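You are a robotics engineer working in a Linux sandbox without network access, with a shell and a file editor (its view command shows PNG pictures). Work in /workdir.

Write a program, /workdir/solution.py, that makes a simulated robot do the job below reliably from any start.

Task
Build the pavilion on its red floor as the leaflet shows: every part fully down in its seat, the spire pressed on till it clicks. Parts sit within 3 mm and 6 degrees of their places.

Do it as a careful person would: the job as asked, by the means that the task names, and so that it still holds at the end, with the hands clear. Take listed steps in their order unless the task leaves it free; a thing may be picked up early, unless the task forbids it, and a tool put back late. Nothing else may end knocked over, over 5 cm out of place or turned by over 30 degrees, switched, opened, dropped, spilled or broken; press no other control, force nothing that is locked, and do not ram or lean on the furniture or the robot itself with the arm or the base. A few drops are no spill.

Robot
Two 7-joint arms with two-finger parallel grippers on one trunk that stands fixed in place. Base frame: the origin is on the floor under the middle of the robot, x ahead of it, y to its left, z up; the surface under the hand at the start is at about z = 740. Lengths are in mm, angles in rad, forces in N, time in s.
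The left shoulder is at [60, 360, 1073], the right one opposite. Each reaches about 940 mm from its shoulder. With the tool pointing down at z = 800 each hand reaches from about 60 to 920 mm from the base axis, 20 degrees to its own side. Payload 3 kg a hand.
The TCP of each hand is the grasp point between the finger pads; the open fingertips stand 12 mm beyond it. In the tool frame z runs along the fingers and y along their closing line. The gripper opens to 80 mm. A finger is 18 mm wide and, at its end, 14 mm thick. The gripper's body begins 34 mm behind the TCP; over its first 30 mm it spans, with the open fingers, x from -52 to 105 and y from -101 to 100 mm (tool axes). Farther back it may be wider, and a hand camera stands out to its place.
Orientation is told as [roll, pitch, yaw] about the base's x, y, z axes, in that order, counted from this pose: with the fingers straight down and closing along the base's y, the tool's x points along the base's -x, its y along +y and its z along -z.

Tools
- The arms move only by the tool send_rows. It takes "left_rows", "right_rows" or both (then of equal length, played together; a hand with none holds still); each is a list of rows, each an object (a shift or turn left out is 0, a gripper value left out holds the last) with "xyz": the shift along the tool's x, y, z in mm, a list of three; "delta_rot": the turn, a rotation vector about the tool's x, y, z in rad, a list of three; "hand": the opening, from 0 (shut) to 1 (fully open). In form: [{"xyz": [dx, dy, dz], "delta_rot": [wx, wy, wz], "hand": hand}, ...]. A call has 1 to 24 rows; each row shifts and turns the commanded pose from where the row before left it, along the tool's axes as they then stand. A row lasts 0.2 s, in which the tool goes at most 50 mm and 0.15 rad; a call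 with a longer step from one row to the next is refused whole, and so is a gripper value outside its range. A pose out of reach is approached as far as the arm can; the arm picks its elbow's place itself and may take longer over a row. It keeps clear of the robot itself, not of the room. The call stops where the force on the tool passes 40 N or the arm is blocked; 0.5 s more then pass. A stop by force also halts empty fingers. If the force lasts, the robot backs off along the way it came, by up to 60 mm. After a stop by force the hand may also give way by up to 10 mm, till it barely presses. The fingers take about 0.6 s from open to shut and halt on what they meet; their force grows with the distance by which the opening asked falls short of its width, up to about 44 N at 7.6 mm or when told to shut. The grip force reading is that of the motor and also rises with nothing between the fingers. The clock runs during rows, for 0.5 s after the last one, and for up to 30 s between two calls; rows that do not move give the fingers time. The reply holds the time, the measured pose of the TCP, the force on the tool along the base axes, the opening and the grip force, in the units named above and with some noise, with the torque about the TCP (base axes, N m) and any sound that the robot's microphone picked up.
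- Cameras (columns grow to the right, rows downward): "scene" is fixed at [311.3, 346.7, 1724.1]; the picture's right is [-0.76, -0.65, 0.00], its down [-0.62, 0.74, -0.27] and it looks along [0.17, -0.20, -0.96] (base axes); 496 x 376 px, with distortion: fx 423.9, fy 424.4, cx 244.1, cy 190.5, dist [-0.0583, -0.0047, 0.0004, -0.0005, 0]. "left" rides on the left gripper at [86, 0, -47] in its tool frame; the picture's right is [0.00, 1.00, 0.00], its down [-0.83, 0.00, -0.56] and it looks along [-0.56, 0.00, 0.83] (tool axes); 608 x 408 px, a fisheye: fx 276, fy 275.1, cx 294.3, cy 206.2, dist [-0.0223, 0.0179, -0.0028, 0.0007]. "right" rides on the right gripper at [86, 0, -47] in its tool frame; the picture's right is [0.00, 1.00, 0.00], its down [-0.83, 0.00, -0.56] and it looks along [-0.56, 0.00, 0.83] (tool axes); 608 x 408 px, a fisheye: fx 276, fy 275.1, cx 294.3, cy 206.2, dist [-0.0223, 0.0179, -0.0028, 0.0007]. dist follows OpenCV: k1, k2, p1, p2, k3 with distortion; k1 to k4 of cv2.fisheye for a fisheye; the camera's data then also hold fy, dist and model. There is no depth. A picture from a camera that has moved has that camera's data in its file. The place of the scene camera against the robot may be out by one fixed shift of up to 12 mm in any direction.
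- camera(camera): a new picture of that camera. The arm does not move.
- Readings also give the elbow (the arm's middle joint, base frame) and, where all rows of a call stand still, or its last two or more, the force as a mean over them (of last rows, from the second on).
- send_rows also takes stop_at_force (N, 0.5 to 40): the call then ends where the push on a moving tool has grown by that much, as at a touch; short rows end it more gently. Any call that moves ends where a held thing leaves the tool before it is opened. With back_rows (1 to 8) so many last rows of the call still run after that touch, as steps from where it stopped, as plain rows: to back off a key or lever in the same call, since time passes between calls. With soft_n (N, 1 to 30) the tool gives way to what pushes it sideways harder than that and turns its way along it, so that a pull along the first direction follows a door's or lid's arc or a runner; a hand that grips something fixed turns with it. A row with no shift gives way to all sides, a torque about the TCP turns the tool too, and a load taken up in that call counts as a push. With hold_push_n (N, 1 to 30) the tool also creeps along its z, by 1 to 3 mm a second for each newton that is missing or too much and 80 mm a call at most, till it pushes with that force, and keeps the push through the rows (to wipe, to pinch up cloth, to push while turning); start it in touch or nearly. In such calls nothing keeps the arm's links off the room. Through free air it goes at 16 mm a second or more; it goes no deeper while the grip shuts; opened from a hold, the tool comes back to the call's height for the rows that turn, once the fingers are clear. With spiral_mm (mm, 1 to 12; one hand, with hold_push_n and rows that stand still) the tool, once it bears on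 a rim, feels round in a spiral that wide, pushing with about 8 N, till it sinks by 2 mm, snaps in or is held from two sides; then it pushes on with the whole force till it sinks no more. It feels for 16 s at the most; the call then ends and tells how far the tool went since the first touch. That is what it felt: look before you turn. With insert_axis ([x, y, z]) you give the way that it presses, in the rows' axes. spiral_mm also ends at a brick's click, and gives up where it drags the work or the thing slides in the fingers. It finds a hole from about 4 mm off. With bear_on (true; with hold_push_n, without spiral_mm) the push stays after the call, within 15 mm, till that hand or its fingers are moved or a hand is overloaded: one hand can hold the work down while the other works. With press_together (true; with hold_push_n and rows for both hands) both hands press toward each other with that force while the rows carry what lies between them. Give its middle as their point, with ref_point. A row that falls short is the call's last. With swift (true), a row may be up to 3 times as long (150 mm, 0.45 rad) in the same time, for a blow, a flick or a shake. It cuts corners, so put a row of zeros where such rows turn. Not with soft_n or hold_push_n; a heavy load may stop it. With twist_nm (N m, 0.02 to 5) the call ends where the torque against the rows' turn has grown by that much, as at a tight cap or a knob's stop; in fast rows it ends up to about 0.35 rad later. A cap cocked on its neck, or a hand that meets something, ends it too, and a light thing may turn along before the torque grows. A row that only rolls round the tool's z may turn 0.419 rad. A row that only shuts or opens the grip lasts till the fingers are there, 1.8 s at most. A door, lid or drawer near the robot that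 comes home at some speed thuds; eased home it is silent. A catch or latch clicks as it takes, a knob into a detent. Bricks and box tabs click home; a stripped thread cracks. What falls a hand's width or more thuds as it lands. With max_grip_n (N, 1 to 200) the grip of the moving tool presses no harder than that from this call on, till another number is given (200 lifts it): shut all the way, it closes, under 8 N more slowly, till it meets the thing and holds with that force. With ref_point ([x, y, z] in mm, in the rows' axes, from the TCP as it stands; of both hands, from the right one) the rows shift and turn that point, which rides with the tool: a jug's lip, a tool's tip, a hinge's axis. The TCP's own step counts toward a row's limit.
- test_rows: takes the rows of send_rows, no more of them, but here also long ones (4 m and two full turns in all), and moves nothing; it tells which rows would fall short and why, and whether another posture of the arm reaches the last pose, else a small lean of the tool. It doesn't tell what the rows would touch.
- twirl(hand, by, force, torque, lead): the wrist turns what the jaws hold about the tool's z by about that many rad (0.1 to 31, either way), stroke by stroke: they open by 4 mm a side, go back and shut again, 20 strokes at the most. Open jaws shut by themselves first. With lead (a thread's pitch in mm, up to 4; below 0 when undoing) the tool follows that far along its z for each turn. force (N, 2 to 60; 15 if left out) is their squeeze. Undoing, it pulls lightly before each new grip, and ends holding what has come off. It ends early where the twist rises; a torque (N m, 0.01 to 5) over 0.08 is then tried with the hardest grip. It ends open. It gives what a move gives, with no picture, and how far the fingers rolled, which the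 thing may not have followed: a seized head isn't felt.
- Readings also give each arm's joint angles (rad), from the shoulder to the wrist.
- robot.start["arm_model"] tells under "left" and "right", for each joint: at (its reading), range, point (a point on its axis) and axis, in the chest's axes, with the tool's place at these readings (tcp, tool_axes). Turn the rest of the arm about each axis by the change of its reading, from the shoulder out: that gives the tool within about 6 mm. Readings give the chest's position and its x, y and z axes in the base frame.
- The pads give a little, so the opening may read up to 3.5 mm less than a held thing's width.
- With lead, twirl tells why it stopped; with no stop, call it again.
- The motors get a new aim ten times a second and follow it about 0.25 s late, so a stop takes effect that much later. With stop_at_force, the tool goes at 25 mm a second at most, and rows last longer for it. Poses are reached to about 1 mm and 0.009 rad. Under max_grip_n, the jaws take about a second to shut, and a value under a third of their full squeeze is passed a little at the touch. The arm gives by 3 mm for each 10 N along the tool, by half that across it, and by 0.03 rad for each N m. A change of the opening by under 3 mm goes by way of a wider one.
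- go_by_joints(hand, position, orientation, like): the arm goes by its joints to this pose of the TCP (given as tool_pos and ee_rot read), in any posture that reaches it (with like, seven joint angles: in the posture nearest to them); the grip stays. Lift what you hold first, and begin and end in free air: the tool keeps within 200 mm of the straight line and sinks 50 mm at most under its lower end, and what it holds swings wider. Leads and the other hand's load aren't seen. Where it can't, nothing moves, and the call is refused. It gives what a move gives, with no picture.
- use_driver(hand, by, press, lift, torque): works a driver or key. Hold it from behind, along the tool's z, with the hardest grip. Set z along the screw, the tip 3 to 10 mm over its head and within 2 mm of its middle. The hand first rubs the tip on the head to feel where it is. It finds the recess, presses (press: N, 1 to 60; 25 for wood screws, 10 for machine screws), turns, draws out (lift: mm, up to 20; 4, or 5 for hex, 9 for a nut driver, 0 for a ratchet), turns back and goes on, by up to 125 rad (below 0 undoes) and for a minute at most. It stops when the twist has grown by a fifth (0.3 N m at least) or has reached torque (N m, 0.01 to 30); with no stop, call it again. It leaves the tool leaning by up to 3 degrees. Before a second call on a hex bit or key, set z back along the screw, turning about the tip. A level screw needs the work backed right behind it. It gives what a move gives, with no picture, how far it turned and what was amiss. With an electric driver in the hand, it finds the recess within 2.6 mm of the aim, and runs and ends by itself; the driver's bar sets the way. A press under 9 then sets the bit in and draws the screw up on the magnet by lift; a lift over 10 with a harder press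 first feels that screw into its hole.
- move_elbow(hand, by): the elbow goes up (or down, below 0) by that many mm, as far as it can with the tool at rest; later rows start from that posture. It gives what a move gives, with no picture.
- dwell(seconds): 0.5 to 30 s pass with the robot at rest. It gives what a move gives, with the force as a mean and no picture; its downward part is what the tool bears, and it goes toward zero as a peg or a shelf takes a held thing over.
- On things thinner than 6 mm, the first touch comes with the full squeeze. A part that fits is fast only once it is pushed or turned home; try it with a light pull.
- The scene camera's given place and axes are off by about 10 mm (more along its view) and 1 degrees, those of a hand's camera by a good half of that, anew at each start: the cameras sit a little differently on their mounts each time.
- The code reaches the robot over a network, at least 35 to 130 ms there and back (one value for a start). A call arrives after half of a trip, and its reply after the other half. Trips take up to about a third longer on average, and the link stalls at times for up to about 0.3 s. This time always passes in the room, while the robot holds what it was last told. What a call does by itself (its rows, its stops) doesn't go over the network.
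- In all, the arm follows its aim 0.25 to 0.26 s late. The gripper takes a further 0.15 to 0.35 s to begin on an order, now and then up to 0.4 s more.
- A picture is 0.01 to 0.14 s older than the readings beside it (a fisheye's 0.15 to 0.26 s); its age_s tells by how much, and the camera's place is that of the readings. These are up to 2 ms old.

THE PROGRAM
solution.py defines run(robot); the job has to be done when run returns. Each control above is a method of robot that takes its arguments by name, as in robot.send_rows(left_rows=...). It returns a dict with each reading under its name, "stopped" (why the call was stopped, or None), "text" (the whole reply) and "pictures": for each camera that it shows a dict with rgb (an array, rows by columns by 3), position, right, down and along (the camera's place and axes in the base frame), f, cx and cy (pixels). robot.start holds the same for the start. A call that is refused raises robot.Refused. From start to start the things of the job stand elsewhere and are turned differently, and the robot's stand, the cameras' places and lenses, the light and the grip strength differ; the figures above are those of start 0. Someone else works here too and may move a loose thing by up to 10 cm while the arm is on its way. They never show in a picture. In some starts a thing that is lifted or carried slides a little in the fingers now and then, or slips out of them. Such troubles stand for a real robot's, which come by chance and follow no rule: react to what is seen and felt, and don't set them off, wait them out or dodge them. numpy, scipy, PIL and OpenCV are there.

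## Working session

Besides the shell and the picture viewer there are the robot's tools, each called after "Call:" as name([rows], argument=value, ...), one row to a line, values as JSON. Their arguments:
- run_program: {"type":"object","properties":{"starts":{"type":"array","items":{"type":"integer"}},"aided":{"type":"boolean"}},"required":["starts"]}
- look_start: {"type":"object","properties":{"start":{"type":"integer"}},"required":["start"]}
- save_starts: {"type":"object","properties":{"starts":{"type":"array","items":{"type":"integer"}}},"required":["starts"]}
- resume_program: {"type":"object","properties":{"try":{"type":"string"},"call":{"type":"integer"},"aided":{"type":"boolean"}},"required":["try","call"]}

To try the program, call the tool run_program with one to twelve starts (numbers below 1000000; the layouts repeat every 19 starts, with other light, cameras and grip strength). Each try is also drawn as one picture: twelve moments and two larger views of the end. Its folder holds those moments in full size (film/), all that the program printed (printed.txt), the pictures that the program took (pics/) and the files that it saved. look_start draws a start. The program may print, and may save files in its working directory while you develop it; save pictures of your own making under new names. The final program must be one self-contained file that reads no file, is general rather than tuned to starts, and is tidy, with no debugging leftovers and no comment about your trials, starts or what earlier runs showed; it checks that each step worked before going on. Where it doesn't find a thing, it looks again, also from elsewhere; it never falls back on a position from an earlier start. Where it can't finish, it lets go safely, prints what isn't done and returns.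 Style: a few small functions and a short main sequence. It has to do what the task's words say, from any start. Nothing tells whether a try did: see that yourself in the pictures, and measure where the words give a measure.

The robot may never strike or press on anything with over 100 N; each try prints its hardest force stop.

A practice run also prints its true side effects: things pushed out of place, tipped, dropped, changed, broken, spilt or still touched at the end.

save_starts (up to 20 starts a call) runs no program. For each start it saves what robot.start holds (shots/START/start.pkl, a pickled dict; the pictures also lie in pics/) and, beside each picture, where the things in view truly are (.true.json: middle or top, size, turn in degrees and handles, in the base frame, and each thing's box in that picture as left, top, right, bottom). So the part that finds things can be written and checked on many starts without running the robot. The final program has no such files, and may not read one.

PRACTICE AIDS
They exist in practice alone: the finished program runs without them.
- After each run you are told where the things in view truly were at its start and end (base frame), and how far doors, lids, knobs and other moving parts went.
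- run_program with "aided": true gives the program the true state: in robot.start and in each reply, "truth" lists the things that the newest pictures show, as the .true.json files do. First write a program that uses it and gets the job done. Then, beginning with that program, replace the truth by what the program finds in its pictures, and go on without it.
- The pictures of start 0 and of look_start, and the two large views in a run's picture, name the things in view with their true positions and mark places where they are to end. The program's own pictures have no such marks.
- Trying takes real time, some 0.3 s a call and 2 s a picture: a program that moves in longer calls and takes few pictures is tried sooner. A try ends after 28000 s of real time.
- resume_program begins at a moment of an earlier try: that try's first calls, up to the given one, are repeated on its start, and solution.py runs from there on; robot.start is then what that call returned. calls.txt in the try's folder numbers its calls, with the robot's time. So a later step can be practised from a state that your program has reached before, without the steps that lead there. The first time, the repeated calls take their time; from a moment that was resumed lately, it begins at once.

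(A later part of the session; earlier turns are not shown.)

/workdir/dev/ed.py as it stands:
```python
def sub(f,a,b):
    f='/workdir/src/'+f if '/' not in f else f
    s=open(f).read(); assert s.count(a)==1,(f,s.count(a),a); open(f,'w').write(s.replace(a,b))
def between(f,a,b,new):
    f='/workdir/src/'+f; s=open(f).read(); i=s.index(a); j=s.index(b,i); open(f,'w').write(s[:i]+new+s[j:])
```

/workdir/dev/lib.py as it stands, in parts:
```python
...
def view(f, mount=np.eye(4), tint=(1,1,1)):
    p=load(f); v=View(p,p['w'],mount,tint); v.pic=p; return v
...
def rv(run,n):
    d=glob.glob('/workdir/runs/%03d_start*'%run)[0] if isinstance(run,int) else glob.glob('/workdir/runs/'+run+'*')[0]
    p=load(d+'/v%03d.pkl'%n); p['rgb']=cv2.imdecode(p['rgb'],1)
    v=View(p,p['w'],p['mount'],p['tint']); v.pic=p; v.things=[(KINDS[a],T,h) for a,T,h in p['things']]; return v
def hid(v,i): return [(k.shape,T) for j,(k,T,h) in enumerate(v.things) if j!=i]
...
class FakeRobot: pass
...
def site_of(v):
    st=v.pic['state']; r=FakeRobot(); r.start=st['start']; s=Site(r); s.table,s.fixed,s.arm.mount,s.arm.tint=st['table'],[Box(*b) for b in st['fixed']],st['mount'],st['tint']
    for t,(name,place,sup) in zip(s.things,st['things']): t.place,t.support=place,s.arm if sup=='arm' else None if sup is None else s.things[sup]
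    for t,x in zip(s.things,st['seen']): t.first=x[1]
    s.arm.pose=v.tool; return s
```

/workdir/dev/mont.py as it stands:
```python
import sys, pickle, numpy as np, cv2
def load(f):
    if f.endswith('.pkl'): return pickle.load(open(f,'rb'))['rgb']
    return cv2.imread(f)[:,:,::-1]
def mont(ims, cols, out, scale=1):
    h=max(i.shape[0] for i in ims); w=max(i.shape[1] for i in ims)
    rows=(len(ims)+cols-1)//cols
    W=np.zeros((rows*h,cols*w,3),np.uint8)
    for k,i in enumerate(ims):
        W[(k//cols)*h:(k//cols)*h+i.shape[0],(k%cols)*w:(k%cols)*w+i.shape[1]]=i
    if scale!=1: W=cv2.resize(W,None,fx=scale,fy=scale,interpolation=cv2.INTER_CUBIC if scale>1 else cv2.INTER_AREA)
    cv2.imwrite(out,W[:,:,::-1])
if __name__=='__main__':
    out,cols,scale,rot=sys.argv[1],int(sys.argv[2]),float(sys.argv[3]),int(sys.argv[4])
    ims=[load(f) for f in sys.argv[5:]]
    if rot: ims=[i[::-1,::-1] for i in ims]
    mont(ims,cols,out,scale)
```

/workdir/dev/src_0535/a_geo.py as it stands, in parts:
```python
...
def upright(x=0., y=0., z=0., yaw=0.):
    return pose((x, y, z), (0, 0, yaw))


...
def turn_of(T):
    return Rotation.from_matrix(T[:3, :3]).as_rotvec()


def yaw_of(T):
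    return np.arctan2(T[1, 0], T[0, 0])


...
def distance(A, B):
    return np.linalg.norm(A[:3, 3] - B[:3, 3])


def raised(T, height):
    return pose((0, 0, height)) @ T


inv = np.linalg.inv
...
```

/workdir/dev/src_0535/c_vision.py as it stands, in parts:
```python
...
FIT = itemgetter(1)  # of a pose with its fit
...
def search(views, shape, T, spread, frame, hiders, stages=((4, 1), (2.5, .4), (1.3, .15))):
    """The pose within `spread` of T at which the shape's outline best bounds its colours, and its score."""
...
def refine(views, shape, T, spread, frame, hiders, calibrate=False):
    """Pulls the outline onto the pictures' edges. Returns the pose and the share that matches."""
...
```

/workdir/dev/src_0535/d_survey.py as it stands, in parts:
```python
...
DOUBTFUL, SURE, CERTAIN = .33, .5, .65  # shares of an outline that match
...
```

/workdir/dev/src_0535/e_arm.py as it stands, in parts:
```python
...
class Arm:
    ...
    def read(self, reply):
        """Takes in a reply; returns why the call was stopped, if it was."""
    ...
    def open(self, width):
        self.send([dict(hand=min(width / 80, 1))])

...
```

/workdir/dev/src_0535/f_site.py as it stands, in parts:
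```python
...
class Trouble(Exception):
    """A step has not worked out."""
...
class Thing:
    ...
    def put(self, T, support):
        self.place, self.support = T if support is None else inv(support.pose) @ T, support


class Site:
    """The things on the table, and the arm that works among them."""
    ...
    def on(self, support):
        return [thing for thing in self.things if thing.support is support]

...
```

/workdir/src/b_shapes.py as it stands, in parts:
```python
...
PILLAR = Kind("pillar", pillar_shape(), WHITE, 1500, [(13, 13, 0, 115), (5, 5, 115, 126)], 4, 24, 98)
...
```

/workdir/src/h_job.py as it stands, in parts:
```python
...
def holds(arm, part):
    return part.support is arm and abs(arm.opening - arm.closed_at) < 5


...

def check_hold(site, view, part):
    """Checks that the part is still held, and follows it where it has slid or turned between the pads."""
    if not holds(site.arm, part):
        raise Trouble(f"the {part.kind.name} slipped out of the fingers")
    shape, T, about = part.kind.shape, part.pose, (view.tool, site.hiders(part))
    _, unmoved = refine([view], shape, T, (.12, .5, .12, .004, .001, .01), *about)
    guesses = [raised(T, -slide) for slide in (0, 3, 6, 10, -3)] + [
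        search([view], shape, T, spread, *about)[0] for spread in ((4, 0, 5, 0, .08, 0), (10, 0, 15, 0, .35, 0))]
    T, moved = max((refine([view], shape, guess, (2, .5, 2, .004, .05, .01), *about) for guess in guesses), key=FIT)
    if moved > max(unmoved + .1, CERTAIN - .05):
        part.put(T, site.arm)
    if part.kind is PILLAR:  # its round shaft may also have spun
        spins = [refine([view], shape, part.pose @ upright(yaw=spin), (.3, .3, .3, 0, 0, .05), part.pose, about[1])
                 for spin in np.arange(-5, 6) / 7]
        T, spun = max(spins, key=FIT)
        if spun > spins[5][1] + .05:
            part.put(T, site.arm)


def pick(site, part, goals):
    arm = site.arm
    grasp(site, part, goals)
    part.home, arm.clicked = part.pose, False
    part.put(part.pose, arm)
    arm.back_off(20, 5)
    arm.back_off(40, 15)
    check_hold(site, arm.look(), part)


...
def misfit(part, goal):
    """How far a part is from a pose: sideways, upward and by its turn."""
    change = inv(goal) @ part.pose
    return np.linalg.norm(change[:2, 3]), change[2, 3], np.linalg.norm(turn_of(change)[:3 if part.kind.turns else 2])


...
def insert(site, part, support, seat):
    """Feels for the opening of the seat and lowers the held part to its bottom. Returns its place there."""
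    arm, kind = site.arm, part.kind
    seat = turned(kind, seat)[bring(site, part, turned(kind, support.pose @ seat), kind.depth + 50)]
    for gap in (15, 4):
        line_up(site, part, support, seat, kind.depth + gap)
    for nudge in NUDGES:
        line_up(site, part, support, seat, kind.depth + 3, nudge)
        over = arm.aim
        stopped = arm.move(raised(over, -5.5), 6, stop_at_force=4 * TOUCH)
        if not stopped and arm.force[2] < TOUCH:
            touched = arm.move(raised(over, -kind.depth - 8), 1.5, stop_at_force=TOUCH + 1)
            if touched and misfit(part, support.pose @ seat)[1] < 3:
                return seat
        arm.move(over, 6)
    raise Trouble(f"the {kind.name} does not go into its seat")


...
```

View /tmp/v/a.png

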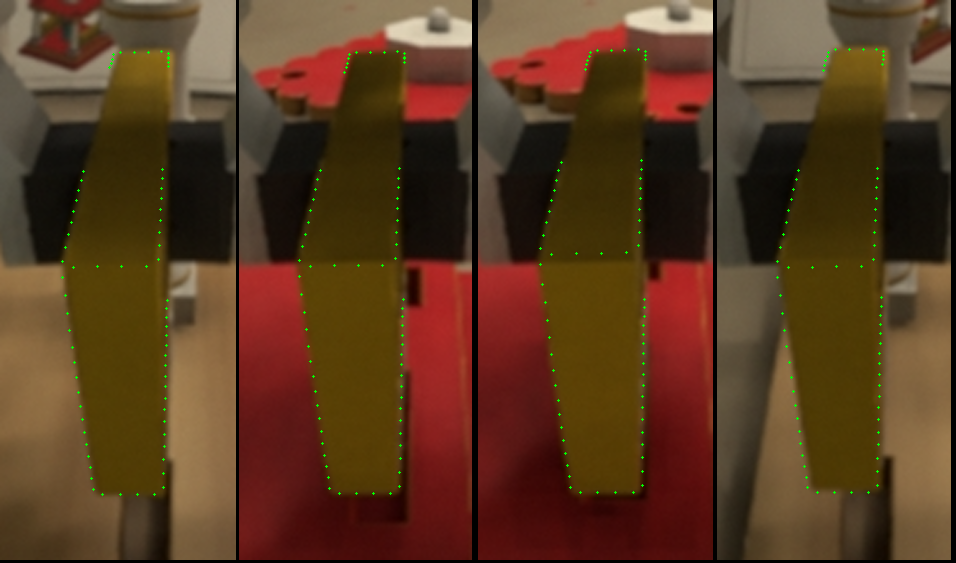

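```bash
cd /workdir && grep -H "SLID" runs/03[1-9]_start*/log.txt | sed 's/runs.//; s/.log.txt: */ /' | awk '{$2=""; $4=""; print}' | sort -k3,3 -s | cut -c1-110
```

```text
033_start113  v91  dome SLID [-0.9 0.1 1. ] [-0. 0.1 -0. ]
033_start113  v107  dome SLID [-1.3 -0.1 0.3] [-0. -2.8 -0.2]
033_start113  v119  dome SLID [-0.9 0. 1.3] [-0. -0.6 -0.3]
033_start115  v91  dome SLID [ 3.2 -0. 2.5] [-0.1 1.3 -0.4]
034_start126  v96  dome SLID [ 2. -0.1 1.3] [0.1 0.3 0.2]
031_start87  v42  pillar SLID [ 1.2 0.1 -0.3] [-0. 0.4 -0.1]
031_start90  v57  pillar SLID [ 0.7 -0.2 3.7] [0.1 0.5 0.1]
031_start90  v67  pillar SLID [-0.2 0.1 2.4] [-0. 0. 0.]
031_start91  v50  pillar SLID [ 0.4 -0.1 2.8] [-0.1 0.3 -0.5]
031_start91  v79  pillar SLID [ 0.2 -0.5 3.4] [0.3 0.3 0.2]
031_start93  v49  pillar SLID [-0.2 -0.5 2.4] [ 0.3 -0. -0. ]
031_start93  v67  pillar SLID [ 0. -0. 3.] [ 0.1 0. -0.1]
031_start96  v45  pillar SLID [ 2. 0.1 -0.7] [-0. 0.2 -0.2]
031_start96  v54  pillar SLID [ 1.3 -0. 0. ] [-0. 0.7 -0.2]
031_start96  v68  pillar SLID [ 1.8 -0.4 -0.5] [ 0.2 0.6 -0. ]
031_start96  v78  pillar SLID [ 1.9 0.1 -0.2] [-0. 1. -0.1]
031_start96  v98  pillar SLID [ 1.3 -0.1 -0.7] [ 0. -0. 0.1]
033_start114  v80  pillar SLID [ 1.4 -0.1 -0.6] [-0. 0.2 0.2]
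033_start117  v54  pillar SLID [0.4 0. 4.7] [-0. 0.6 0.1]
034_start127  v52  pillar SLID [-1.3 0.5 3. ] [-0.1 -0.5 0. ]
034_start127  v71  pillar SLID [-0.3 0.3 2.8] [-0.1 -0. 0.3]
034_start133  v72  pillar SLID [ 0. -0.7 3. ] [ 0.3 -1.1 0.1]
034_start133  v81  pillar SLID [ 1.3 0.6 -0.2] [-0.3 0.7 0. ]
034_start133  v122  pillar SLID [ 0.1 -1. 2.7] [ 0.5 0.4 -0.3]
035_start133  v1  pillar SLID [ 0.2 -0.6 3. ] [ 0.1 -1.1 17.3]
035_start133  v2  pillar SLID [ 3.9 -0.1 -0.4] [-0. 1.4 -0.3]
036_start124  v55  pillar SLID [-0.9 0.2 0.7] [-0.2 0.1 -0. ]
036_start128  v73  pillar SLID [-0.2 -0.2 4.3] [-0. -0.1 -0. ]
036_start129  v77  pillar SLID [0.3 1.3 4.4] [-0.7 0.2 -0. ]
036_start134  v81  pillar SLID [ 0.7 -0.7 4.3] [ 0.4 0.6 -0.1]
036_start137  v57  pillar SLID [1.3 2.3 2.4] [-0.9 0.3 -0. ]
036_start137  v106  pillar SLID [ 0.4 -0. 0.4] [0. 0.7 0.3]
036_start137  v137  pillar SLID [-0.1 0.1 2.3] [-0. -0.2 0.6]
036_start137  v171  pillar SLID [-1.1 0.7 3.2] [-0.4 -0.4 -0. ]
031_start87  v24  railing SLID [ 1.9 0.2 -1.2] [-0.1 0.6 0.2]
031_start89  v46  railing SLID [ 0.1 -0.1 2. ] [-0. 0.2 0.3]
032_start104  v53  railing SLID [ 0.6 -0.1 7.4] [0. 0.5 0.3]
033_start111  v24  railing SLID [ 2.3 0.2 -1.2] [0.1 1. 0.2]
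034_start133  v36  railing SLID [0.1 0. 9.8] [-0. 0.1 0.2]
034_start133  v37  railing SLID [ 2.4 -0. 2.8] [-0.1 1.8 -0. ]
036_start134  v28  railing SLID [ 2.2 -0.3 -1. ] [ 0. 1.2 -0.2]
036_start134  v38  railing SLID [ 2.2 -0.3 -1.6] [0. 1.5 0.1]
039_start129  v39  railing SLID [ 0.3 -0.1 8. ] [0.1 0.5 0.2]
039_start133  v36  railing SLID [ 0.4 -0. -0.8] [-0.1 -0.4 0.3]
039_start134  v26  railing SLID [ 2.1 -0.4 1.3] [ 0. 0.4 -0.1]
039_start134  v30  railing SLID [ 0.1 -0.3 4.8] [ 0.1 -0.1 0.4]
039_start134  v54  railing SLID [ 2.3 -0.4 -1.8] [0. 1.3 0.2]
031_start90  v85  roof SLID [-0.3 -0.2 6.5] [ 0.1 -0.2 0.3]
031_start91  v88  roof SLID [-0.2 0.3 3.2] [-0.3 -0.1 -0. ]
031_start91  v89  roof SLID [ 0.2 -0.2 5.6] [0. 0.6 0. ]
031_start95  v91  roof SLID [ 0.3 -0.1 4.1] [ 0.3 0.1 -0.1]
033_start113  v82  roof SLID [ 0.2 -0.4 -1.5] [-0. -0.1 0. ]
033_start117  v82  roof SLID [ 0.1 -0.1 4.7] [-0.1 -0.1 -0.3]
036_start137  v189  roof SLID [ 0.1 -0. 1.9] [-0.1 -0.3 -0.2]
031_start86  v99  spire SLID [-1.7 0.1 0.3] [ 0. -0.2 0. ]
033_start114  v107  spire SLID [-1.9 -0. 0.7] [ 0. -0.2 -0. ]
036_start124  v100  spire SLID [-2.1 -0.1 0.5] [0.1 0.7 0.1]
031_start95  v15  urn SLID [ 0.7 0. -0.7] [0.1 0.3 0.1]
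031_start96  v17  urn SLID [ 0. -0. 0.3] [0.1 1. 0.1]
033_start114  v15  urn SLID [ 0.4 -0. 0. ] [0.1 0.9 0.2]
033_start117  v18  urn SLID [ 1. -0.3 -1.3] [ 0.2 -0.2 -0.1]
034_start133  v16  urn SLID [ 1.7 -1. -0.3] [0.3 1.1 0.3]
039_start128  v14  urn SLID [ 0.9 0. -0.7] [-0. 0.5 -0. ]
```

```bash
cd /workdir && cat > /tmp/t2.py <<'E'
exec(open('dev/lib.py').read())
import re
for f in sorted(glob.glob('runs/03[1-9]_start*/log.txt')):
    run=f.split('/')[1]
    for l in open(f):
        m=re.search(r'v(\d+) held (\w+) SLID (.*)',l)
        if not m: continue
        try: v=rv(run,int(m[1]))
        except Exception as e: continue
        i=[k for k,t in enumerate(v.things) if t[2]]
        if not i: continue
        i=i[0]; k,T,_=v.things[i]; about=(v.tool,hid(v,i))
        # pose at the time of the view
        P=v.pic['state']['things'][i][1]; T=v.tool@P
        un=refine([v],k.shape,T,(.12,.5,.12,.004,.001,.01),*about)[1]
        G=[raised(T,-s) for s in (0,2,4,6,8,10,-2)]
        Tv,fv=max((refine([v],k.shape,g,(.12,.5,2,.004,.004,.01),*about) for g in G),key=FIT)
        G=[raised(T, -s) for s in (0, 3, 6, 10, -3)] + [search([v], k.shape, T, sp, *about)[0] for sp in ((4, 0, 5, 0, .08, 0), (10, 0, 15, 0, .35, 0))]
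        Tf,ff=max((refine([v],k.shape,g,(2, .5, 2, .004, .05, .01),*about) for g in G),key=FIT)
        d=lambda X:(inv(v.tool)@X)[:3,3]-P[:3,3]
        print('%-8s %s v%-3s un %.2f vert %.2f dz %5.1f | free %.2f'%(k.name,run[:3]+run[9:],m[1],un,fv,d(Tv)[2],ff),d(Tf).round(1),'%.1f'%np.degrees(turn_of(inv(v.tool)@Tf@inv(P)))[1])
E
python3 /tmp/t2.py | sort -s -k1,1
```

```text
dome     033113 v91  un 0.50 vert 0.67 dz   1.0 | free 0.69 [-0.9  0.1  1. ] 0.1
dome     033113 v107 un 0.52 vert 0.57 dz   1.1 | free 0.62 [-1.3 -0.1  0.3] -2.8
dome     033113 v119 un 0.40 vert 0.61 dz   1.8 | free 0.61 [-0.9  0.   1.3] -0.6
dome     033115 v91  un 0.23 vert 0.59 dz   3.5 | free 0.85 [ 3.2 -0.   2.5] 1.3
dome     034126 v96  un 0.35 vert 0.64 dz   2.3 | free 0.84 [ 2.  -0.1  1.3] 0.3
pillar   03187 v42  un 0.75 vert 0.82 dz  -0.1 | free 0.85 [ 1.2  0.1 -0.3] 0.4
pillar   03190 v57  un 0.50 vert 0.80 dz   3.6 | free 0.80 [ 0.7 -0.2  3.7] 0.5
pillar   03190 v67  un 0.64 vert 0.92 dz   2.3 | free 0.91 [-0.2  0.1  2.4] 0.0
pillar   03191 v50  un 0.48 vert 0.89 dz   2.7 | free 0.91 [ 0.4 -0.1  2.8] 0.3
pillar   03191 v79  un 0.49 vert 0.84 dz   3.1 | free 0.87 [ 0.2 -0.5  3.4] 0.3
pillar   03193 v49  un 0.62 vert 0.85 dz   2.3 | free 0.85 [-0.2 -0.5  2.4] -0.0
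pillar   03193 v67  un 0.54 vert 0.92 dz   3.0 | free 0.92 [ 0. -0.  3.] 0.0
pillar   03196 v45  un 0.68 vert 0.68 dz  -0.1 | free 0.79 [ 2.   0.1 -0.7] 0.2
pillar   03196 v54  un 0.74 vert 0.86 dz  -0.0 | free 0.85 [ 1.3 -0.   0. ] 0.7
pillar   03196 v68  un 0.66 vert 0.75 dz  -0.3 | free 0.78 [ 1.8 -0.4 -0.5] 0.6
pillar   03196 v78  un 0.59 vert 0.66 dz  -0.2 | free 0.70 [ 1.9  0.1 -0.2] 1.0
pillar   03196 v98  un 0.79 vert 0.89 dz  -0.1 | free 0.92 [ 1.3 -0.1 -0.7] -0.0
pillar   033114 v80  un 0.75 vert 0.85 dz  -0.2 | free 0.87 [ 1.4 -0.1 -0.6] 0.2
pillar   033117 v54  un 0.44 vert 0.78 dz   4.2 | free 0.77 [0.4 0.  4.7] 0.6
pillar   034127 v52  un 0.59 vert 0.78 dz   2.9 | free 0.82 [-1.3  0.5  3. ] -0.5
pillar   034127 v71  un 0.57 vert 0.88 dz   2.7 | free 0.87 [-0.3  0.3  2.8] -0.0
pillar   034133 v72  un 0.36 vert 0.62 dz   4.2 | free 0.71 [ 0.  -0.7  3. ] -1.1
pillar   034133 v81  un 0.64 vert 0.74 dz  -0.3 | free 0.74 [ 1.3  0.6 -0.2] 0.7
pillar   034133 v122 un 0.47 vert 0.84 dz   2.4 | free 0.86 [ 0.1 -1.   2.7] 0.4
pillar   035133 v1   un 0.36 vert 0.63 dz   4.2 | free 0.70 [-0.  -0.6  3. ] -1.1
pillar   035133 v2   un 0.61 vert 0.64 dz  -0.1 | free 0.82 [ 3.9 -0.1 -0.4] 1.4
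pillar   036124 v55  un 0.76 vert 0.77 dz   0.1 | free 0.86 [-0.9  0.2  0.7] 0.1
pillar   036128 v73  un 0.58 vert 0.94 dz   4.3 | free 0.93 [-0.2 -0.2  4.3] -0.1
pillar   036129 v77  un 0.50 vert 0.92 dz   4.4 | free 0.92 [0.3 1.3 4.4] 0.2
pillar   036134 v81  un 0.45 vert 0.89 dz   4.0 | free 0.87 [ 0.7 -0.7  4.3] 0.6
pillar   036137 v57  un 0.50 vert 0.68 dz   2.6 | free 0.74 [1.3 2.3 2.4] 0.3
pillar   036137 v106 un 0.55 vert 0.76 dz   0.0 | free 0.76 [ 0.4 -0.   0.4] 0.7
pillar   036137 v137 un 0.59 vert 0.80 dz   2.5 | free 0.79 [-0.1  0.1  2.3] -0.2
pillar   036137 v171 un 0.66 vert 0.75 dz   3.1 | free 0.80 [-1.1  0.7  3.2] -0.4
railing  03187 v24  un 0.76 vert 0.77 dz   0.4 | free 0.93 [ 1.9  0.2 -1.2] 0.6
railing  03189 v46  un 0.77 vert 0.95 dz   2.1 | free 0.94 [ 0.1 -0.1  2. ] 0.2
railing  032104 v53  un 0.49 vert 0.89 dz   7.6 | free 0.92 [ 0.6 -0.1  7.4] 0.5
railing  033111 v24  un 0.82 vert 0.82 dz  -0.1 | free 0.94 [ 2.3  0.2 -1.2] 1.0
railing  034133 v36  un 0.44 vert 0.92 dz   9.6 | free 0.92 [0.1 0.  9.8] 0.1
railing  034133 v37  un 0.76 vert 0.94 dz   4.2 | free 1.00 [ 2.4 -0.   2.8] 1.8
railing  036134 v28  un 0.74 vert 0.77 dz   0.7 | free 0.90 [ 2.2 -0.3 -1. ] 1.2
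railing  036134 v38  un 0.80 vert 0.89 dz  -0.4 | free 0.94 [ 2.2 -0.3 -1.6] 1.5
railing  039129 v39  un 0.54 vert 0.94 dz   8.0 | free 0.94 [ 0.3 -0.1  8. ] 0.5
railing  039133 v36  un 0.81 vert 0.88 dz  -0.8 | free 0.93 [ 0.4 -0.  -0.8] -0.4
railing  039134 v26  un 0.76 vert 0.81 dz   2.2 | free 0.87 [ 2.1 -0.4  1.3] 0.4
railing  039134 v30  un 0.67 vert 0.94 dz   4.8 | free 0.92 [ 0.1 -0.3  4.8] -0.1
railing  039134 v54  un 0.80 vert 0.89 dz  -0.7 | free 0.94 [ 2.3 -0.4 -1.8] 1.3
roof     03190 v85  un 0.21 vert 0.91 dz   6.4 | free 0.92 [-0.3 -0.2  6.5] -0.2
roof     03191 v88  un 0.43 vert 0.87 dz   3.2 | free 0.86 [-0.2  0.3  3.2] -0.1
roof     03191 v89  un 0.23 vert 0.93 dz   5.6 | free 0.93 [ 0.2 -0.2  5.6] 0.6
roof     03195 v91  un 0.21 vert 0.90 dz   4.2 | free 0.90 [ 0.3 -0.1  4.1] 0.1
roof     033113 v82  un 0.66 vert 0.88 dz  -1.5 | free 0.88 [ 0.2 -0.4 -1.5] -0.1
roof     033117 v82  un 0.22 vert 0.91 dz   4.8 | free 0.91 [ 0.1 -0.1  4.7] -0.1
roof     036137 v189 un 0.62 vert 0.87 dz   1.9 | free 0.89 [ 0.1 -0.   1.9] -0.3
spire    03186 v99  un 0.80 vert 1.00 dz  -0.6 | free 0.97 [-1.7  0.1  0.3] -0.2
spire    033114 v107 un 0.88 vert 1.00 dz  -0.2 | free 1.00 [-1.9 -0.   0.7] -0.2
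spire    036124 v100 un 0.75 vert 1.00 dz  -0.9 | free 1.00 [-2.1 -0.1  0.5] 0.7
urn      03195 v15  un 0.80 vert 0.93 dz  -0.6 | free 0.93 [ 0.7  0.  -0.7] 0.3
urn      03196 v17  un 0.82 vert 0.93 dz  -0.6 | free 0.94 [ 0.  -0.   0.3] 1.0
urn      033114 v15  un 0.80 vert 0.92 dz   0.1 | free 0.92 [ 0.4 -0.   0. ] 0.9
urn      033117 v18  un 0.78 vert 0.85 dz  -0.3 | free 0.89 [ 1.  -0.3 -1.3] -0.2
urn      034133 v16  un 0.64 vert 0.76 dz   0.0 | free 0.83 [ 1.7 -1.  -0.3] 1.1
urn      039128 v14  un 0.78 vert 0.87 dz  -0.4 | free 0.90 [ 0.9  0.  -0.7] 0.5
```

```bash
cd /workdir && cat src/a_geo.py && grep -n "CERTAIN" src/d_survey.py | head -3
```

```text
"""Builds the wedding table pavilion with the left arm, guided by its hand camera.

Lengths are in mm, angles in rad, forces in N. A pose is a 4x4 matrix.
"""
import re
import time
from collections import namedtuple
from dataclasses import dataclass
from functools import cache
from itertools import chain, product
from operator import itemgetter

import cv2
import numpy as np
from scipy.ndimage import gaussian_filter1d
from scipy.optimize import least_squares
from scipy.spatial import cKDTree
from scipy.spatial.transform import Rotation

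# ---------------------------------------------------------------- poses


def pose(shift=(0, 0, 0), turn=(0, 0, 0)):
    T = np.eye(4)
    T[:3, :3], T[:3, 3] = Rotation.from_rotvec(turn).as_matrix(), shift
    return T


def upright(x=0., y=0., z=0., yaw=0.):
    return pose((x, y, z), (0, 0, yaw))


def carry(T, points):
    return np.asarray(points) @ T[:3, :3].T + T[:3, 3]


def unit(v):
    return v / (np.linalg.norm(v, axis=-1, keepdims=True) + 1e-12)


def turn_of(T):
    return Rotation.from_matrix(T[:3, :3]).as_rotvec()


def yaw_of(T):
    return np.arctan2(T[1, 0], T[0, 0])


def tilt_of(T):
    return np.arccos(np.clip(T[2, 2], -1, 1))


def distance(A, B):
    return np.linalg.norm(A[:3, 3] - B[:3, 3])


def raised(T, height):
    return pose((0, 0, height)) @ T


inv = np.linalg.inv
UP = np.array([0, 0, 1])
Box = namedtuple("Box", "pose half round", defaults=[False])  # a round one is a cylinder

8:DOUBTFUL, SURE, CERTAIN = .33, .5, .65  # shares of an outline that match
```

```bash
cd /workdir && python3 - <<'E'
exec(open('dev/ed.py').read())
between('h_job.py','def check_hold(','def pick(','''def check_hold(site, view, part):
    """Checks that the part is still held, and follows it where it has slid or turned between the pads."""
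    def best(guesses, spread, frame):
        return max((refine([view], shape, guess, spread, frame, hiders) for guess in guesses), key=FIT)

    if not holds(site.arm, part):
        raise Trouble(f"the {part.kind.name} slipped out of the fingers")
    shape, hiders, level = part.kind.shape, site.hiders(part), upright(*view.tool[:3, 3], yaw_of(view.tool))
    slid = [raised(part.pose, -slide) for slide in (0, 2, 4, 7, 10, -2)]
    swung = [search([view], shape, part.pose, spread, view.tool, hiders)[0]
             for spread in ((4, 0, 5, 0, .08, 0), (10, 0, 15, 0, .35, 0))]
    _, least = best([part.pose], (.12, .5, .12, .004, .001, .01), view.tool)
    for (T, fit), doubt in ((best(slid, (.12, .5, 2, .004, .004, .01), level), .1),
                            (best(slid + swung, (2, .5, 2, .004, .05, .01), view.tool), .17)):
        if fit > max(least + doubt, CERTAIN - .05):
            part.put(T, site.arm)
        least = max(least, fit)
    if part.kind is PILLAR:  # its round shaft may also have spun
        spins = [best([part.pose @ upright(yaw=spin)], (.3, .3, .3, 0, 0, .05), part.pose)
                 for spin in np.arange(-5, 6) / 7]
        T, spun = max(spins, key=FIT)
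        if spun > spins[5][1] + .05:
            part.put(T, site.arm)


''')
E
grep -n "def site_of" -A14 dev/lib.py
cat > /tmp/t3.py <<'E'
exec(open('dev/lib.py').read())
import re
for f in sorted(glob.glob('runs/03[1-9]_start*/log.txt')):
    run=f.split('/')[1]
    for l in open(f):
        m=re.search(r'v(\d+) held (\w+) SLID (.*)',l)
        if not m: continue
        v=rv(run,int(m[1])); st=v.pic['state']
        r=FakeRobot(); r.start=st['start']; s=Site(r)
        for t,(name,place,sup) in zip(s.things,st['things']): t.place,t.support=place, s.arm if sup=='arm' else None if sup is None else s.things[sup]
        s.arm.pose=v.tool; s.arm.closed_at=s.arm.opening
        p=s.on(s.arm)[0]; P=p.place; t0=time.time(); check_hold(s,v,p)
        print('%-8s %s v%-3s'%(p.kind.name,run[:3]+run[9:],m[1]),m[3].split('] ')[0],'] ->',(p.place-P)[:3,3].round(1),np.degrees(turn_of(p.place@inv(P))).round(1),'%.1fs'%(time.time()-t0))
E
python3 /tmp/t3.py | sort -s -k1,1
```

```text
68:def site_of(v):
69-    st=v.pic['state']; r=FakeRobot(); r.start=st['start']; s=Site(r); s.table,s.fixed,s.arm.mount,s.arm.tint=st['table'],[Box(*b) for b in st['fixed']],st['mount'],st['tint']
70-    for t,(name,place,sup) in zip(s.things,st['things']): t.place,t.support=place,s.arm if sup=='arm' else None if sup is None else s.things[sup]
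71-    for t,x in zip(s.things,st['seen']): t.first=x[1]
72-    s.arm.pose=v.tool; return s
dome     033113 v91  [-0.9  0.1  1.  ] -> [-0.7  0.   0.9] [ 0.  0. -0.] 0.5s
dome     033113 v107 [-1.3 -0.1  0.3 ] -> [0. 0. 0.] [-0.  0.  0.] 0.4s
dome     033113 v119 [-0.9  0.   1.3 ] -> [-1.2  0.   1.7] [-0.1 -0.  -0.1] 0.4s
dome     033115 v91  [ 3.2 -0.   2.5 ] -> [ 3.2 -0.   2.5] [-0.1  1.3 -0.4] 0.4s
dome     034126 v96  [ 2.  -0.1  1.3 ] -> [ 2.  -0.1  1.3] [0.1 0.3 0.2] 0.5s
pillar   03187 v42  [ 1.2  0.1 -0.3 ] -> [0. 0. 0.] [ 0.  0. -0.] 1.7s
pillar   03190 v57  [ 0.7 -0.2  3.7 ] -> [ 0.4 -0.2  3.6] [0.1 0.2 0.2] 1.6s
pillar   03190 v67  [-0.2  0.1  2.4 ] -> [-0.1  0.1  2.3] [-0.  -0.1  0. ] 1.6s
pillar   03191 v50  [ 0.4 -0.1  2.8 ] -> [ 0.3 -0.1  2.7] [-0.1  0.2 -0.5] 1.6s
pillar   03191 v79  [ 0.2 -0.5  3.4 ] -> [ 0.1 -0.5  3.1] [0.2 0.1 0.2] 1.6s
pillar   03193 v49  [-0.2 -0.5  2.4 ] -> [-0.1 -0.5  2.3] [ 0.3 -0.   0. ] 1.3s
pillar   03193 v67  [ 0. -0.  3. ] -> [ 0. -0.  3.] [ 0.1  0.  -0.1] 1.4s
pillar   03196 v45  [ 2.   0.1 -0.7 ] -> [0. 0. 0.] [-0.  0.  0.] 1.2s
pillar   03196 v54  [ 1.3 -0.   0.  ] -> [ 0.8 -0.  -0. ] [-0.   0.4 -0.1] 1.3s
pillar   03196 v68  [ 1.8 -0.4 -0.5 ] -> [0. 0. 0.] [ 0. -0. -0.] 1.1s
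pillar   03196 v78  [ 1.9  0.1 -0.2 ] -> [0. 0. 0.] [-0. -0. -0.] 1.2s
pillar   03196 v98  [ 1.3 -0.1 -0.7 ] -> [0. 0. 0.] [-0. -0. -0.] 1.2s
pillar   033114 v80  [ 1.4 -0.1 -0.6 ] -> [0. 0. 0.] [-0. -0. -0.] 1.1s
pillar   033117 v54  [0.4 0.  4.7 ] -> [0.3 0.1 4.2] [-0.1  0.2  0.1] 1.1s
pillar   034127 v52  [-1.3  0.5  3.  ] -> [-0.6  0.5  2.9] [-0.1 -0.3 -0.1] 1.2s
pillar   034127 v71  [-0.3  0.3  2.8 ] -> [-0.2  0.3  2.7] [-0.1 -0.1  0.3] 1.4s
pillar   034133 v72  [ 0.  -0.7  3.  ] -> [ 0.3 -0.4  4. ] [ 0.2 -0.  17. ] 1.5s
pillar   034133 v81  [ 1.3  0.6 -0.2 ] -> [ 0.8  0.6 -0.4] [-0.8  0.3 24. ] 1.5s
pillar   034133 v122 [ 0.1 -1.   2.7 ] -> [ 0.1 -1.   2.4] [ 0.4  0.1 -0.3] 1.6s
pillar   035133 v1   [ 0.2 -0.6  3.  ] -> [-0.1 -0.5  4.2] [ 0.2 -0.1  0.1] 1.2s
pillar   035133 v2   [ 3.9 -0.1 -0.4 ] -> [ 3.9 -0.1 -0.4] [-0.   1.4 -0.3] 1.3s
pillar   036124 v55  [-0.9  0.2  0.7 ] -> [0. 0. 0.] [0. 0. 0.] 1.5s
pillar   036128 v73  [-0.2 -0.2  4.3 ] -> [-0.2 -0.2  4.3] [-0.  -0.1 -0. ] 1.2s
pillar   036129 v77  [0.3 1.3 4.4 ] -> [0.2 1.3 4.4] [-0.7  0.1 -0. ] 1.7s
pillar   036134 v81  [ 0.7 -0.7  4.3 ] -> [ 0.6 -0.7  4. ] [ 0.4  0.3 -0.1] 2.1s
pillar   036137 v57  [1.3 2.3 2.4 ] -> [0.1 1.6 2.6] [-0.5  0.   0.1] 1.5s
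pillar   036137 v106 [ 0.4 -0.   0.4 ] -> [0.2 0.2 0.5] [0.1 0.6 0.2] 1.2s
pillar   036137 v137 [-0.1  0.1  2.3 ] -> [-0.1  0.1  2.5] [-0.  -0.   0.6] 1.2s
pillar   036137 v171 [-1.1  0.7  3.2 ] -> [0. 0. 0.] [-0. -0. -0.] 1.2s
railing  03187 v24  [ 1.9  0.2 -1.2 ] -> [0. 0. 0.] [ 0.  0. -0.] 0.5s
railing  03189 v46  [ 0.1 -0.1  2.  ] -> [ 0.  -0.1  2.1] [-0.   0.   0.3] 0.5s
railing  032104 v53  [ 0.6 -0.1  7.4 ] -> [ 0.1 -0.1  7.6] [0.  0.1 0.3] 0.4s
railing  033111 v24  [ 2.3  0.2 -1.2 ] -> [0. 0. 0.] [ 0.  0. -0.] 0.4s
railing  034133 v36  [0.1 0.  9.8 ] -> [0.1 0.  9.6] [-0.   0.   0.2] 0.5s
railing  034133 v37  [ 2.4 -0.   2.8 ] -> [ 0.2 -0.1  4.2] [-0.1  0.1  0. ] 0.5s
railing  036134 v28  [ 2.2 -0.3 -1.  ] -> [0. 0. 0.] [ 0. -0.  0.] 0.6s
railing  036134 v38  [ 2.2 -0.3 -1.6 ] -> [0. 0. 0.] [0. 0. 0.] 0.7s
railing  039129 v39  [ 0.3 -0.1  8.  ] -> [ 0.1 -0.   7.9] [0.1 0.  0.1] 0.4s
railing  039133 v36  [ 0.4 -0.  -0.8 ] -> [0. 0. 0.] [ 0. -0. -0.] 0.3s
railing  039134 v26  [ 2.1 -0.4  1.3 ] -> [0. 0. 0.] [0. 0. 0.] 0.4s
railing  039134 v30  [ 0.1 -0.3  4.8 ] -> [ 0.1 -0.3  4.8] [0.1 0.  0.4] 0.4s
railing  039134 v54  [ 2.3 -0.4 -1.8 ] -> [0. 0. 0.] [-0.  0.  0.] 0.3s
roof     03190 v85  [-0.3 -0.2  6.5 ] -> [-0.2 -0.2  6.4] [ 0.1 -0.2  0.3] 1.2s
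roof     03191 v88  [-0.2  0.3  3.2 ] -> [-0.1  0.3  3.2] [-0.3 -0.1 -0.1] 0.9s
roof     03191 v89  [ 0.2 -0.2  5.6 ] -> [ 0.2 -0.1  5.6] [0.1 0.5 0. ] 0.9s
roof     03195 v91  [ 0.3 -0.1  4.1 ] -> [ 0.2 -0.1  4.2] [ 0.3  0.2 -0.1] 1.1s
roof     033113 v82  [ 0.2 -0.4 -1.5 ] -> [ 0.1 -0.4 -1.5] [ 0.  -0.1  0. ] 0.8s
roof     033117 v82  [ 0.1 -0.1  4.7 ] -> [ 0.1 -0.1  4.8] [-0.1 -0.1 -0.3] 0.9s
roof     036137 v189 [ 0.1 -0.   1.9 ] -> [-0.  -0.   1.9] [-0.1 -0.2 -0.2] 0.9s
spire    03186 v99  [-1.7  0.1  0.3 ] -> [ 0.   0.  -0.6] [ 0.  -0.1 -0. ] 0.5s
spire    033114 v107 [-1.9 -0.   0.7 ] -> [-0.   0.  -0.2] [ 0. -0. -0.] 0.3s
spire    036124 v100 [-2.1 -0.1  0.5 ] -> [ 0.1  0.  -0.9] [-0.  -0.1 -0. ] 0.5s
urn      03195 v15  [ 0.7  0.  -0.7 ] -> [ 0.2  0.  -0.3] [ 0.1  0.2 -0. ] 0.5s
urn      03196 v17  [ 0.  -0.   0.3 ] -> [ 0.3 -0.  -0.3] [0.1 0.2 0.1] 0.5s
urn      033114 v15  [ 0.4 -0.   0.  ] -> [ 0.4 -0.  -0.4] [0.1 0.3 0. ] 0.4s
urn      033117 v18  [ 1.  -0.3 -1.3 ] -> [0. 0. 0.] [-0.  0. -0.] 0.4s
urn      034133 v16  [ 1.7 -1.  -0.3 ] -> [0. 0. 0.] [ 0.  0. -0.] 0.4s
urn      039128 v14  [ 0.9  0.  -0.7 ] -> [0. 0. 0.] [-0.  0.  0.] 0.5s
```

```bash
cd /workdir && python3 - <<'E'
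exec(open('dev/ed.py').read())
between('h_job.py','    _, least = best([part.pose]','    if part.kind is PILLAR:  # its round','''    _, least = best([part.pose], (.12, .5, .12, .004, .001, .01), view.tool)
    for guesses, spread, frame, doubt in ((slid, (.12, .5, 2, .004, .004, .01), level, .04),
                                          (slid + swung, (2, .5, 2, .004, .05, .01), view.tool, .19)):
        T, fit = best(guesses, spread, frame)
        if fit > max(least + doubt, CERTAIN - .05) and distance(T, part.pose) > 1.2:
            part.put(T, site.arm)
            least = fit
''')
sub('h_job.py','misfit(part, support.pose @ seat)[1] < 3:','misfit(part, support.pose @ seat)[1] < 4:')
E
python3 /tmp/t3.py | sort -s -k1,1 | awk '{print $1,$2,$3,$0}' | cut -d' ' -f4- | cut -c1-100 | grep -v "^roof"
cat > /tmp/t4.py <<'E'
exec(open('dev/lib.py').read())
import re
n=0
for f in sorted(glob.glob('runs/03[46]_start*/log.txt'))[int(sys.argv[1])::2]:
    run=f.split('/')[1]
    for l in open(f):
        m=re.search(r'v(\d+) held (\w+)$',l.strip())
        if not m: continue
        v=rv(run,int(m[1])); s=site_of(v); s.arm.closed_at=s.arm.opening
        p=s.on(s.arm)[0]; P=p.place; check_hold(s,v,p); n+=1
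        if p.place is not P: print('%-8s %s v%-3s'%(p.kind.name,run[:3]+run[9:],m[1]),'->',(p.place-P)[:3,3].round(1),np.degrees(turn_of(p.place@inv(P))).round(1),flush=True)
print(n)
E
export OMP_NUM_THREADS=1; (timeout 500 python3 /tmp/t4.py 0 > /tmp/o0 & timeout 500 python3 /tmp/t4.py 1 > /tmp/o1; wait); cat /tmp/o0 /tmp/o1
```

```text
dome     033113 v91  [-0.9  0.1  1.  ] -> [0. 0. 0.] [ 0. -0.  0.] 0.6s
dome     033113 v107 [-1.3 -0.1  0.3 ] -> [0. 0. 0.] [-0.  0.  0.] 0.5s
dome     033113 v119 [-0.9  0.   1.3 ] -> [-1.2  0.   1.7] [-0.1 -0.  -0.1] 0.6s
dome     033115 v91  [ 3.2 -0.   2.5 ] -> [ 3.2 -0.   2.5] [-0.1  1.3 -0.4] 0.5s
dome     034126 v96  [ 2.  -0.1  1.3 ] -> [-1.7  0.   2.5] [-0.  -0.1  0. ] 0.5s
pillar   03187 v42  [ 1.2  0.1 -0.3 ] -> [0. 0. 0.] [ 0.  0. -0.] 1.3s
pillar   03190 v57  [ 0.7 -0.2  3.7 ] -> [ 0.4 -0.2  3.6] [0.1 0.2 0.2] 1.4s
pillar   03190 v67  [-0.2  0.1  2.4 ] -> [-0.1  0.1  2.3] [-0.  -0.1  0. ] 1.4s
pillar   03191 v50  [ 0.4 -0.1  2.8 ] -> [ 0.3 -0.1  2.7] [-0.1  0.2 -0.5] 1.5s
pillar   03191 v79  [ 0.2 -0.5  3.4 ] -> [ 0.1 -0.5  3.1] [0.2 0.1 0.2] 1.4s
pillar   03193 v49  [-0.2 -0.5  2.4 ] -> [-0.1 -0.5  2.3] [ 0.3 -0.   0. ] 1.1s
pillar   03193 v67  [ 0. -0.  3. ] -> [ 0. -0.  3.] [ 0.1  0.  -0.1] 1.2s
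pillar   03196 v45  [ 2.   0.1 -0.7 ] -> [0. 0. 0.] [-0.  0.  0.] 1.1s
pillar   03196 v54  [ 1.3 -0.   0.  ] -> [0. 0. 0.] [-0.  0.  0.] 1.2s
pillar   03196 v68  [ 1.8 -0.4 -0.5 ] -> [0. 0. 0.] [ 0. -0. -0.] 1.1s
pillar   03196 v78  [ 1.9  0.1 -0.2 ] -> [0. 0. 0.] [-0. -0. -0.] 1.2s
pillar   03196 v98  [ 1.3 -0.1 -0.7 ] -> [0. 0. 0.] [-0. -0. -0.] 1.3s
pillar   033114 v80  [ 1.4 -0.1 -0.6 ] -> [0. 0. 0.] [-0. -0. -0.] 1.3s
pillar   033117 v54  [0.4 0.  4.7 ] -> [0.3 0.1 4.2] [-0.1  0.2  0.1] 1.1s
pillar   034127 v52  [-1.3  0.5  3.  ] -> [-0.6  0.5  2.9] [-0.1 -0.3 -0.1] 1.1s
pillar   034127 v71  [-0.3  0.3  2.8 ] -> [-0.2  0.3  2.7] [-0.1 -0.1  0.3] 1.1s
pillar   034133 v72  [ 0.  -0.7  3.  ] -> [ 0.3 -0.4  4. ] [ 0.2 -0.  17. ] 1.2s
pillar   034133 v81  [ 1.3  0.6 -0.2 ] -> [0. 0. 0.] [-0. -0.  0.] 1.3s
pillar   034133 v122 [ 0.1 -1.   2.7 ] -> [ 0.1 -1.   2.4] [ 0.4  0.1 -0.3] 1.2s
pillar   035133 v1   [ 0.2 -0.6  3.  ] -> [-0.1 -0.5  4.2] [ 0.2 -0.1  0.1] 1.1s
pillar   035133 v2   [ 3.9 -0.1 -0.4 ] -> [ 3.9 -0.1 -0.4] [-0.   1.4 -0.3] 1.2s
pillar   036124 v55  [-0.9  0.2  0.7 ] -> [0. 0. 0.] [0. 0. 0.] 1.3s
pillar   036128 v73  [-0.2 -0.2  4.3 ] -> [-0.2 -0.2  4.3] [-0.  -0.1 -0. ] 1.4s
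pillar   036129 v77  [0.3 1.3 4.4 ] -> [0.2 1.3 4.4] [-0.7  0.1 -0. ] 1.3s
pillar   036134 v81  [ 0.7 -0.7  4.3 ] -> [ 0.6 -0.7  4. ] [ 0.4  0.3 -0.1] 1.5s
pillar   036137 v57  [1.3 2.3 2.4 ] -> [0.1 1.6 2.6] [-0.5  0.   0.1] 1.4s
pillar   036137 v106 [ 0.4 -0.   0.4 ] -> [0. 0. 0.] [-0.  0.  0.] 1.4s
pillar   036137 v137 [-0.1  0.1  2.3 ] -> [-0.1  0.1  2.5] [-0.  -0.   0.6] 1.4s
pillar   036137 v171 [-1.1  0.7  3.2 ] -> [-0.7  0.6  3.1] [-0.3 -0.4 -0.1] 1.3s
railing  03187 v24  [ 1.9  0.2 -1.2 ] -> [0. 0. 0.] [ 0.  0. -0.] 0.4s
railing  03189 v46  [ 0.1 -0.1  2.  ] -> [ 0.  -0.1  2.1] [-0.   0.   0.3] 0.4s
railing  032104 v53  [ 0.6 -0.1  7.4 ] -> [ 0.1 -0.1  7.6] [0.  0.1 0.3] 0.4s
railing  033111 v24  [ 2.3  0.2 -1.2 ] -> [0. 0. 0.] [ 0.  0. -0.] 0.4s
railing  034133 v36  [0.1 0.  9.8 ] -> [0.1 0.  9.6] [-0.   0.   0.2] 0.4s
railing  034133 v37  [ 2.4 -0.   2.8 ] -> [ 0.2 -0.1  4.2] [-0.1  0.1  0. ] 0.4s
railing  036134 v28  [ 2.2 -0.3 -1.  ] -> [0. 0. 0.] [ 0. -0.  0.] 0.3s
railing  036134 v38  [ 2.2 -0.3 -1.6 ] -> [0. 0. 0.] [0. 0. 0.] 0.4s
railing  039129 v39  [ 0.3 -0.1  8.  ] -> [ 0.1 -0.   7.9] [0.1 0.  0.1] 0.4s
railing  039133 v36  [ 0.4 -0.  -0.8 ] -> [0. 0. 0.] [ 0. -0. -0.] 0.4s
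railing  039134 v26  [ 2.1 -0.4  1.3 ] -> [-0.  -0.2  2.2] [ 0.  -0.   0.2] 0.4s
railing  039134 v30  [ 0.1 -0.3  4.8 ] -> [ 0.1 -0.3  4.8] [0.1 0.  0.4] 0.4s
railing  039134 v54  [ 2.3 -0.4 -1.8 ] -> [0. 0. 0.] [-0.  0.  0.] 0.4s
spire    03186 v99  [-1.7  0.1  0.3 ] -> [0. 0. 0.] [-0. -0. -0.] 0.4s
spire    033114 v107 [-1.9 -0.   0.7 ] -> [0. 0. 0.] [-0.  0. -0.] 0.3s
spire    036124 v100 [-2.1 -0.1  0.5 ] -> [-2.2 -0.1  0.6] [0.1 0.7 0.1] 0.4s
urn      03195 v15  [ 0.7  0.  -0.7 ] -> [0. 0. 0.] [ 0. -0.  0.] 0.5s
urn      03196 v17  [ 0.  -0.   0.3 ] -> [0. 0. 0.] [ 0. -0.  0.] 0.4s
urn      033114 v15  [ 0.4 -0.   0.  ] -> [0. 0. 0.] [-0. -0. -0.] 0.5s
urn      033117 v18  [ 1.  -0.3 -1.3 ] -> [0. 0. 0.] [-0.  0. -0.] 0.4s
urn      034133 v16  [ 1.7 -1.  -0.3 ] -> [0. 0. 0.] [ 0.  0. -0.] 0.5s
urn      039128 v14  [ 0.9  0.  -0.7 ] -> [0. 0. 0.] [-0.  0.  0.] 0.5s
pillar   034138 v48  -> [ 0.   0.2 -0.1] [-0.  -0.  -2.4]
365
pillar   034133 v73  -> [ 0.1  0.1 -0. ] [-0.5 -0.  19.8]
pillar   034133 v74  -> [ 0.  0. -0.] [-0.5 -0.  22.7]
pillar   034133 v75  -> [-0.   0.1 -0. ] [-0.5 -0.  22.8]
pillar   034133 v76  -> [ 0.1  0.1 -0.1] [-0.6 -0.  23.8]
pillar   034133 v77  -> [ 0.1  0.1 -0.2] [-0.6 -0.  24. ]
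pillar   034133 v78  -> [ 0.2  0.1 -0.2] [-0.6 -0.1 25.5]
pillar   034133 v82  -> [ 0.   0.1 -0.1] [-0.3  0.1 23.9]
pillar   034133 v94  -> [ 0.2 -0.  -0.3] [-0.2  0.  12.6]
pillar   034133 v99  -> [-0.1 -0.2 -0.2] [-0.2  0.1 16.9]
407
```

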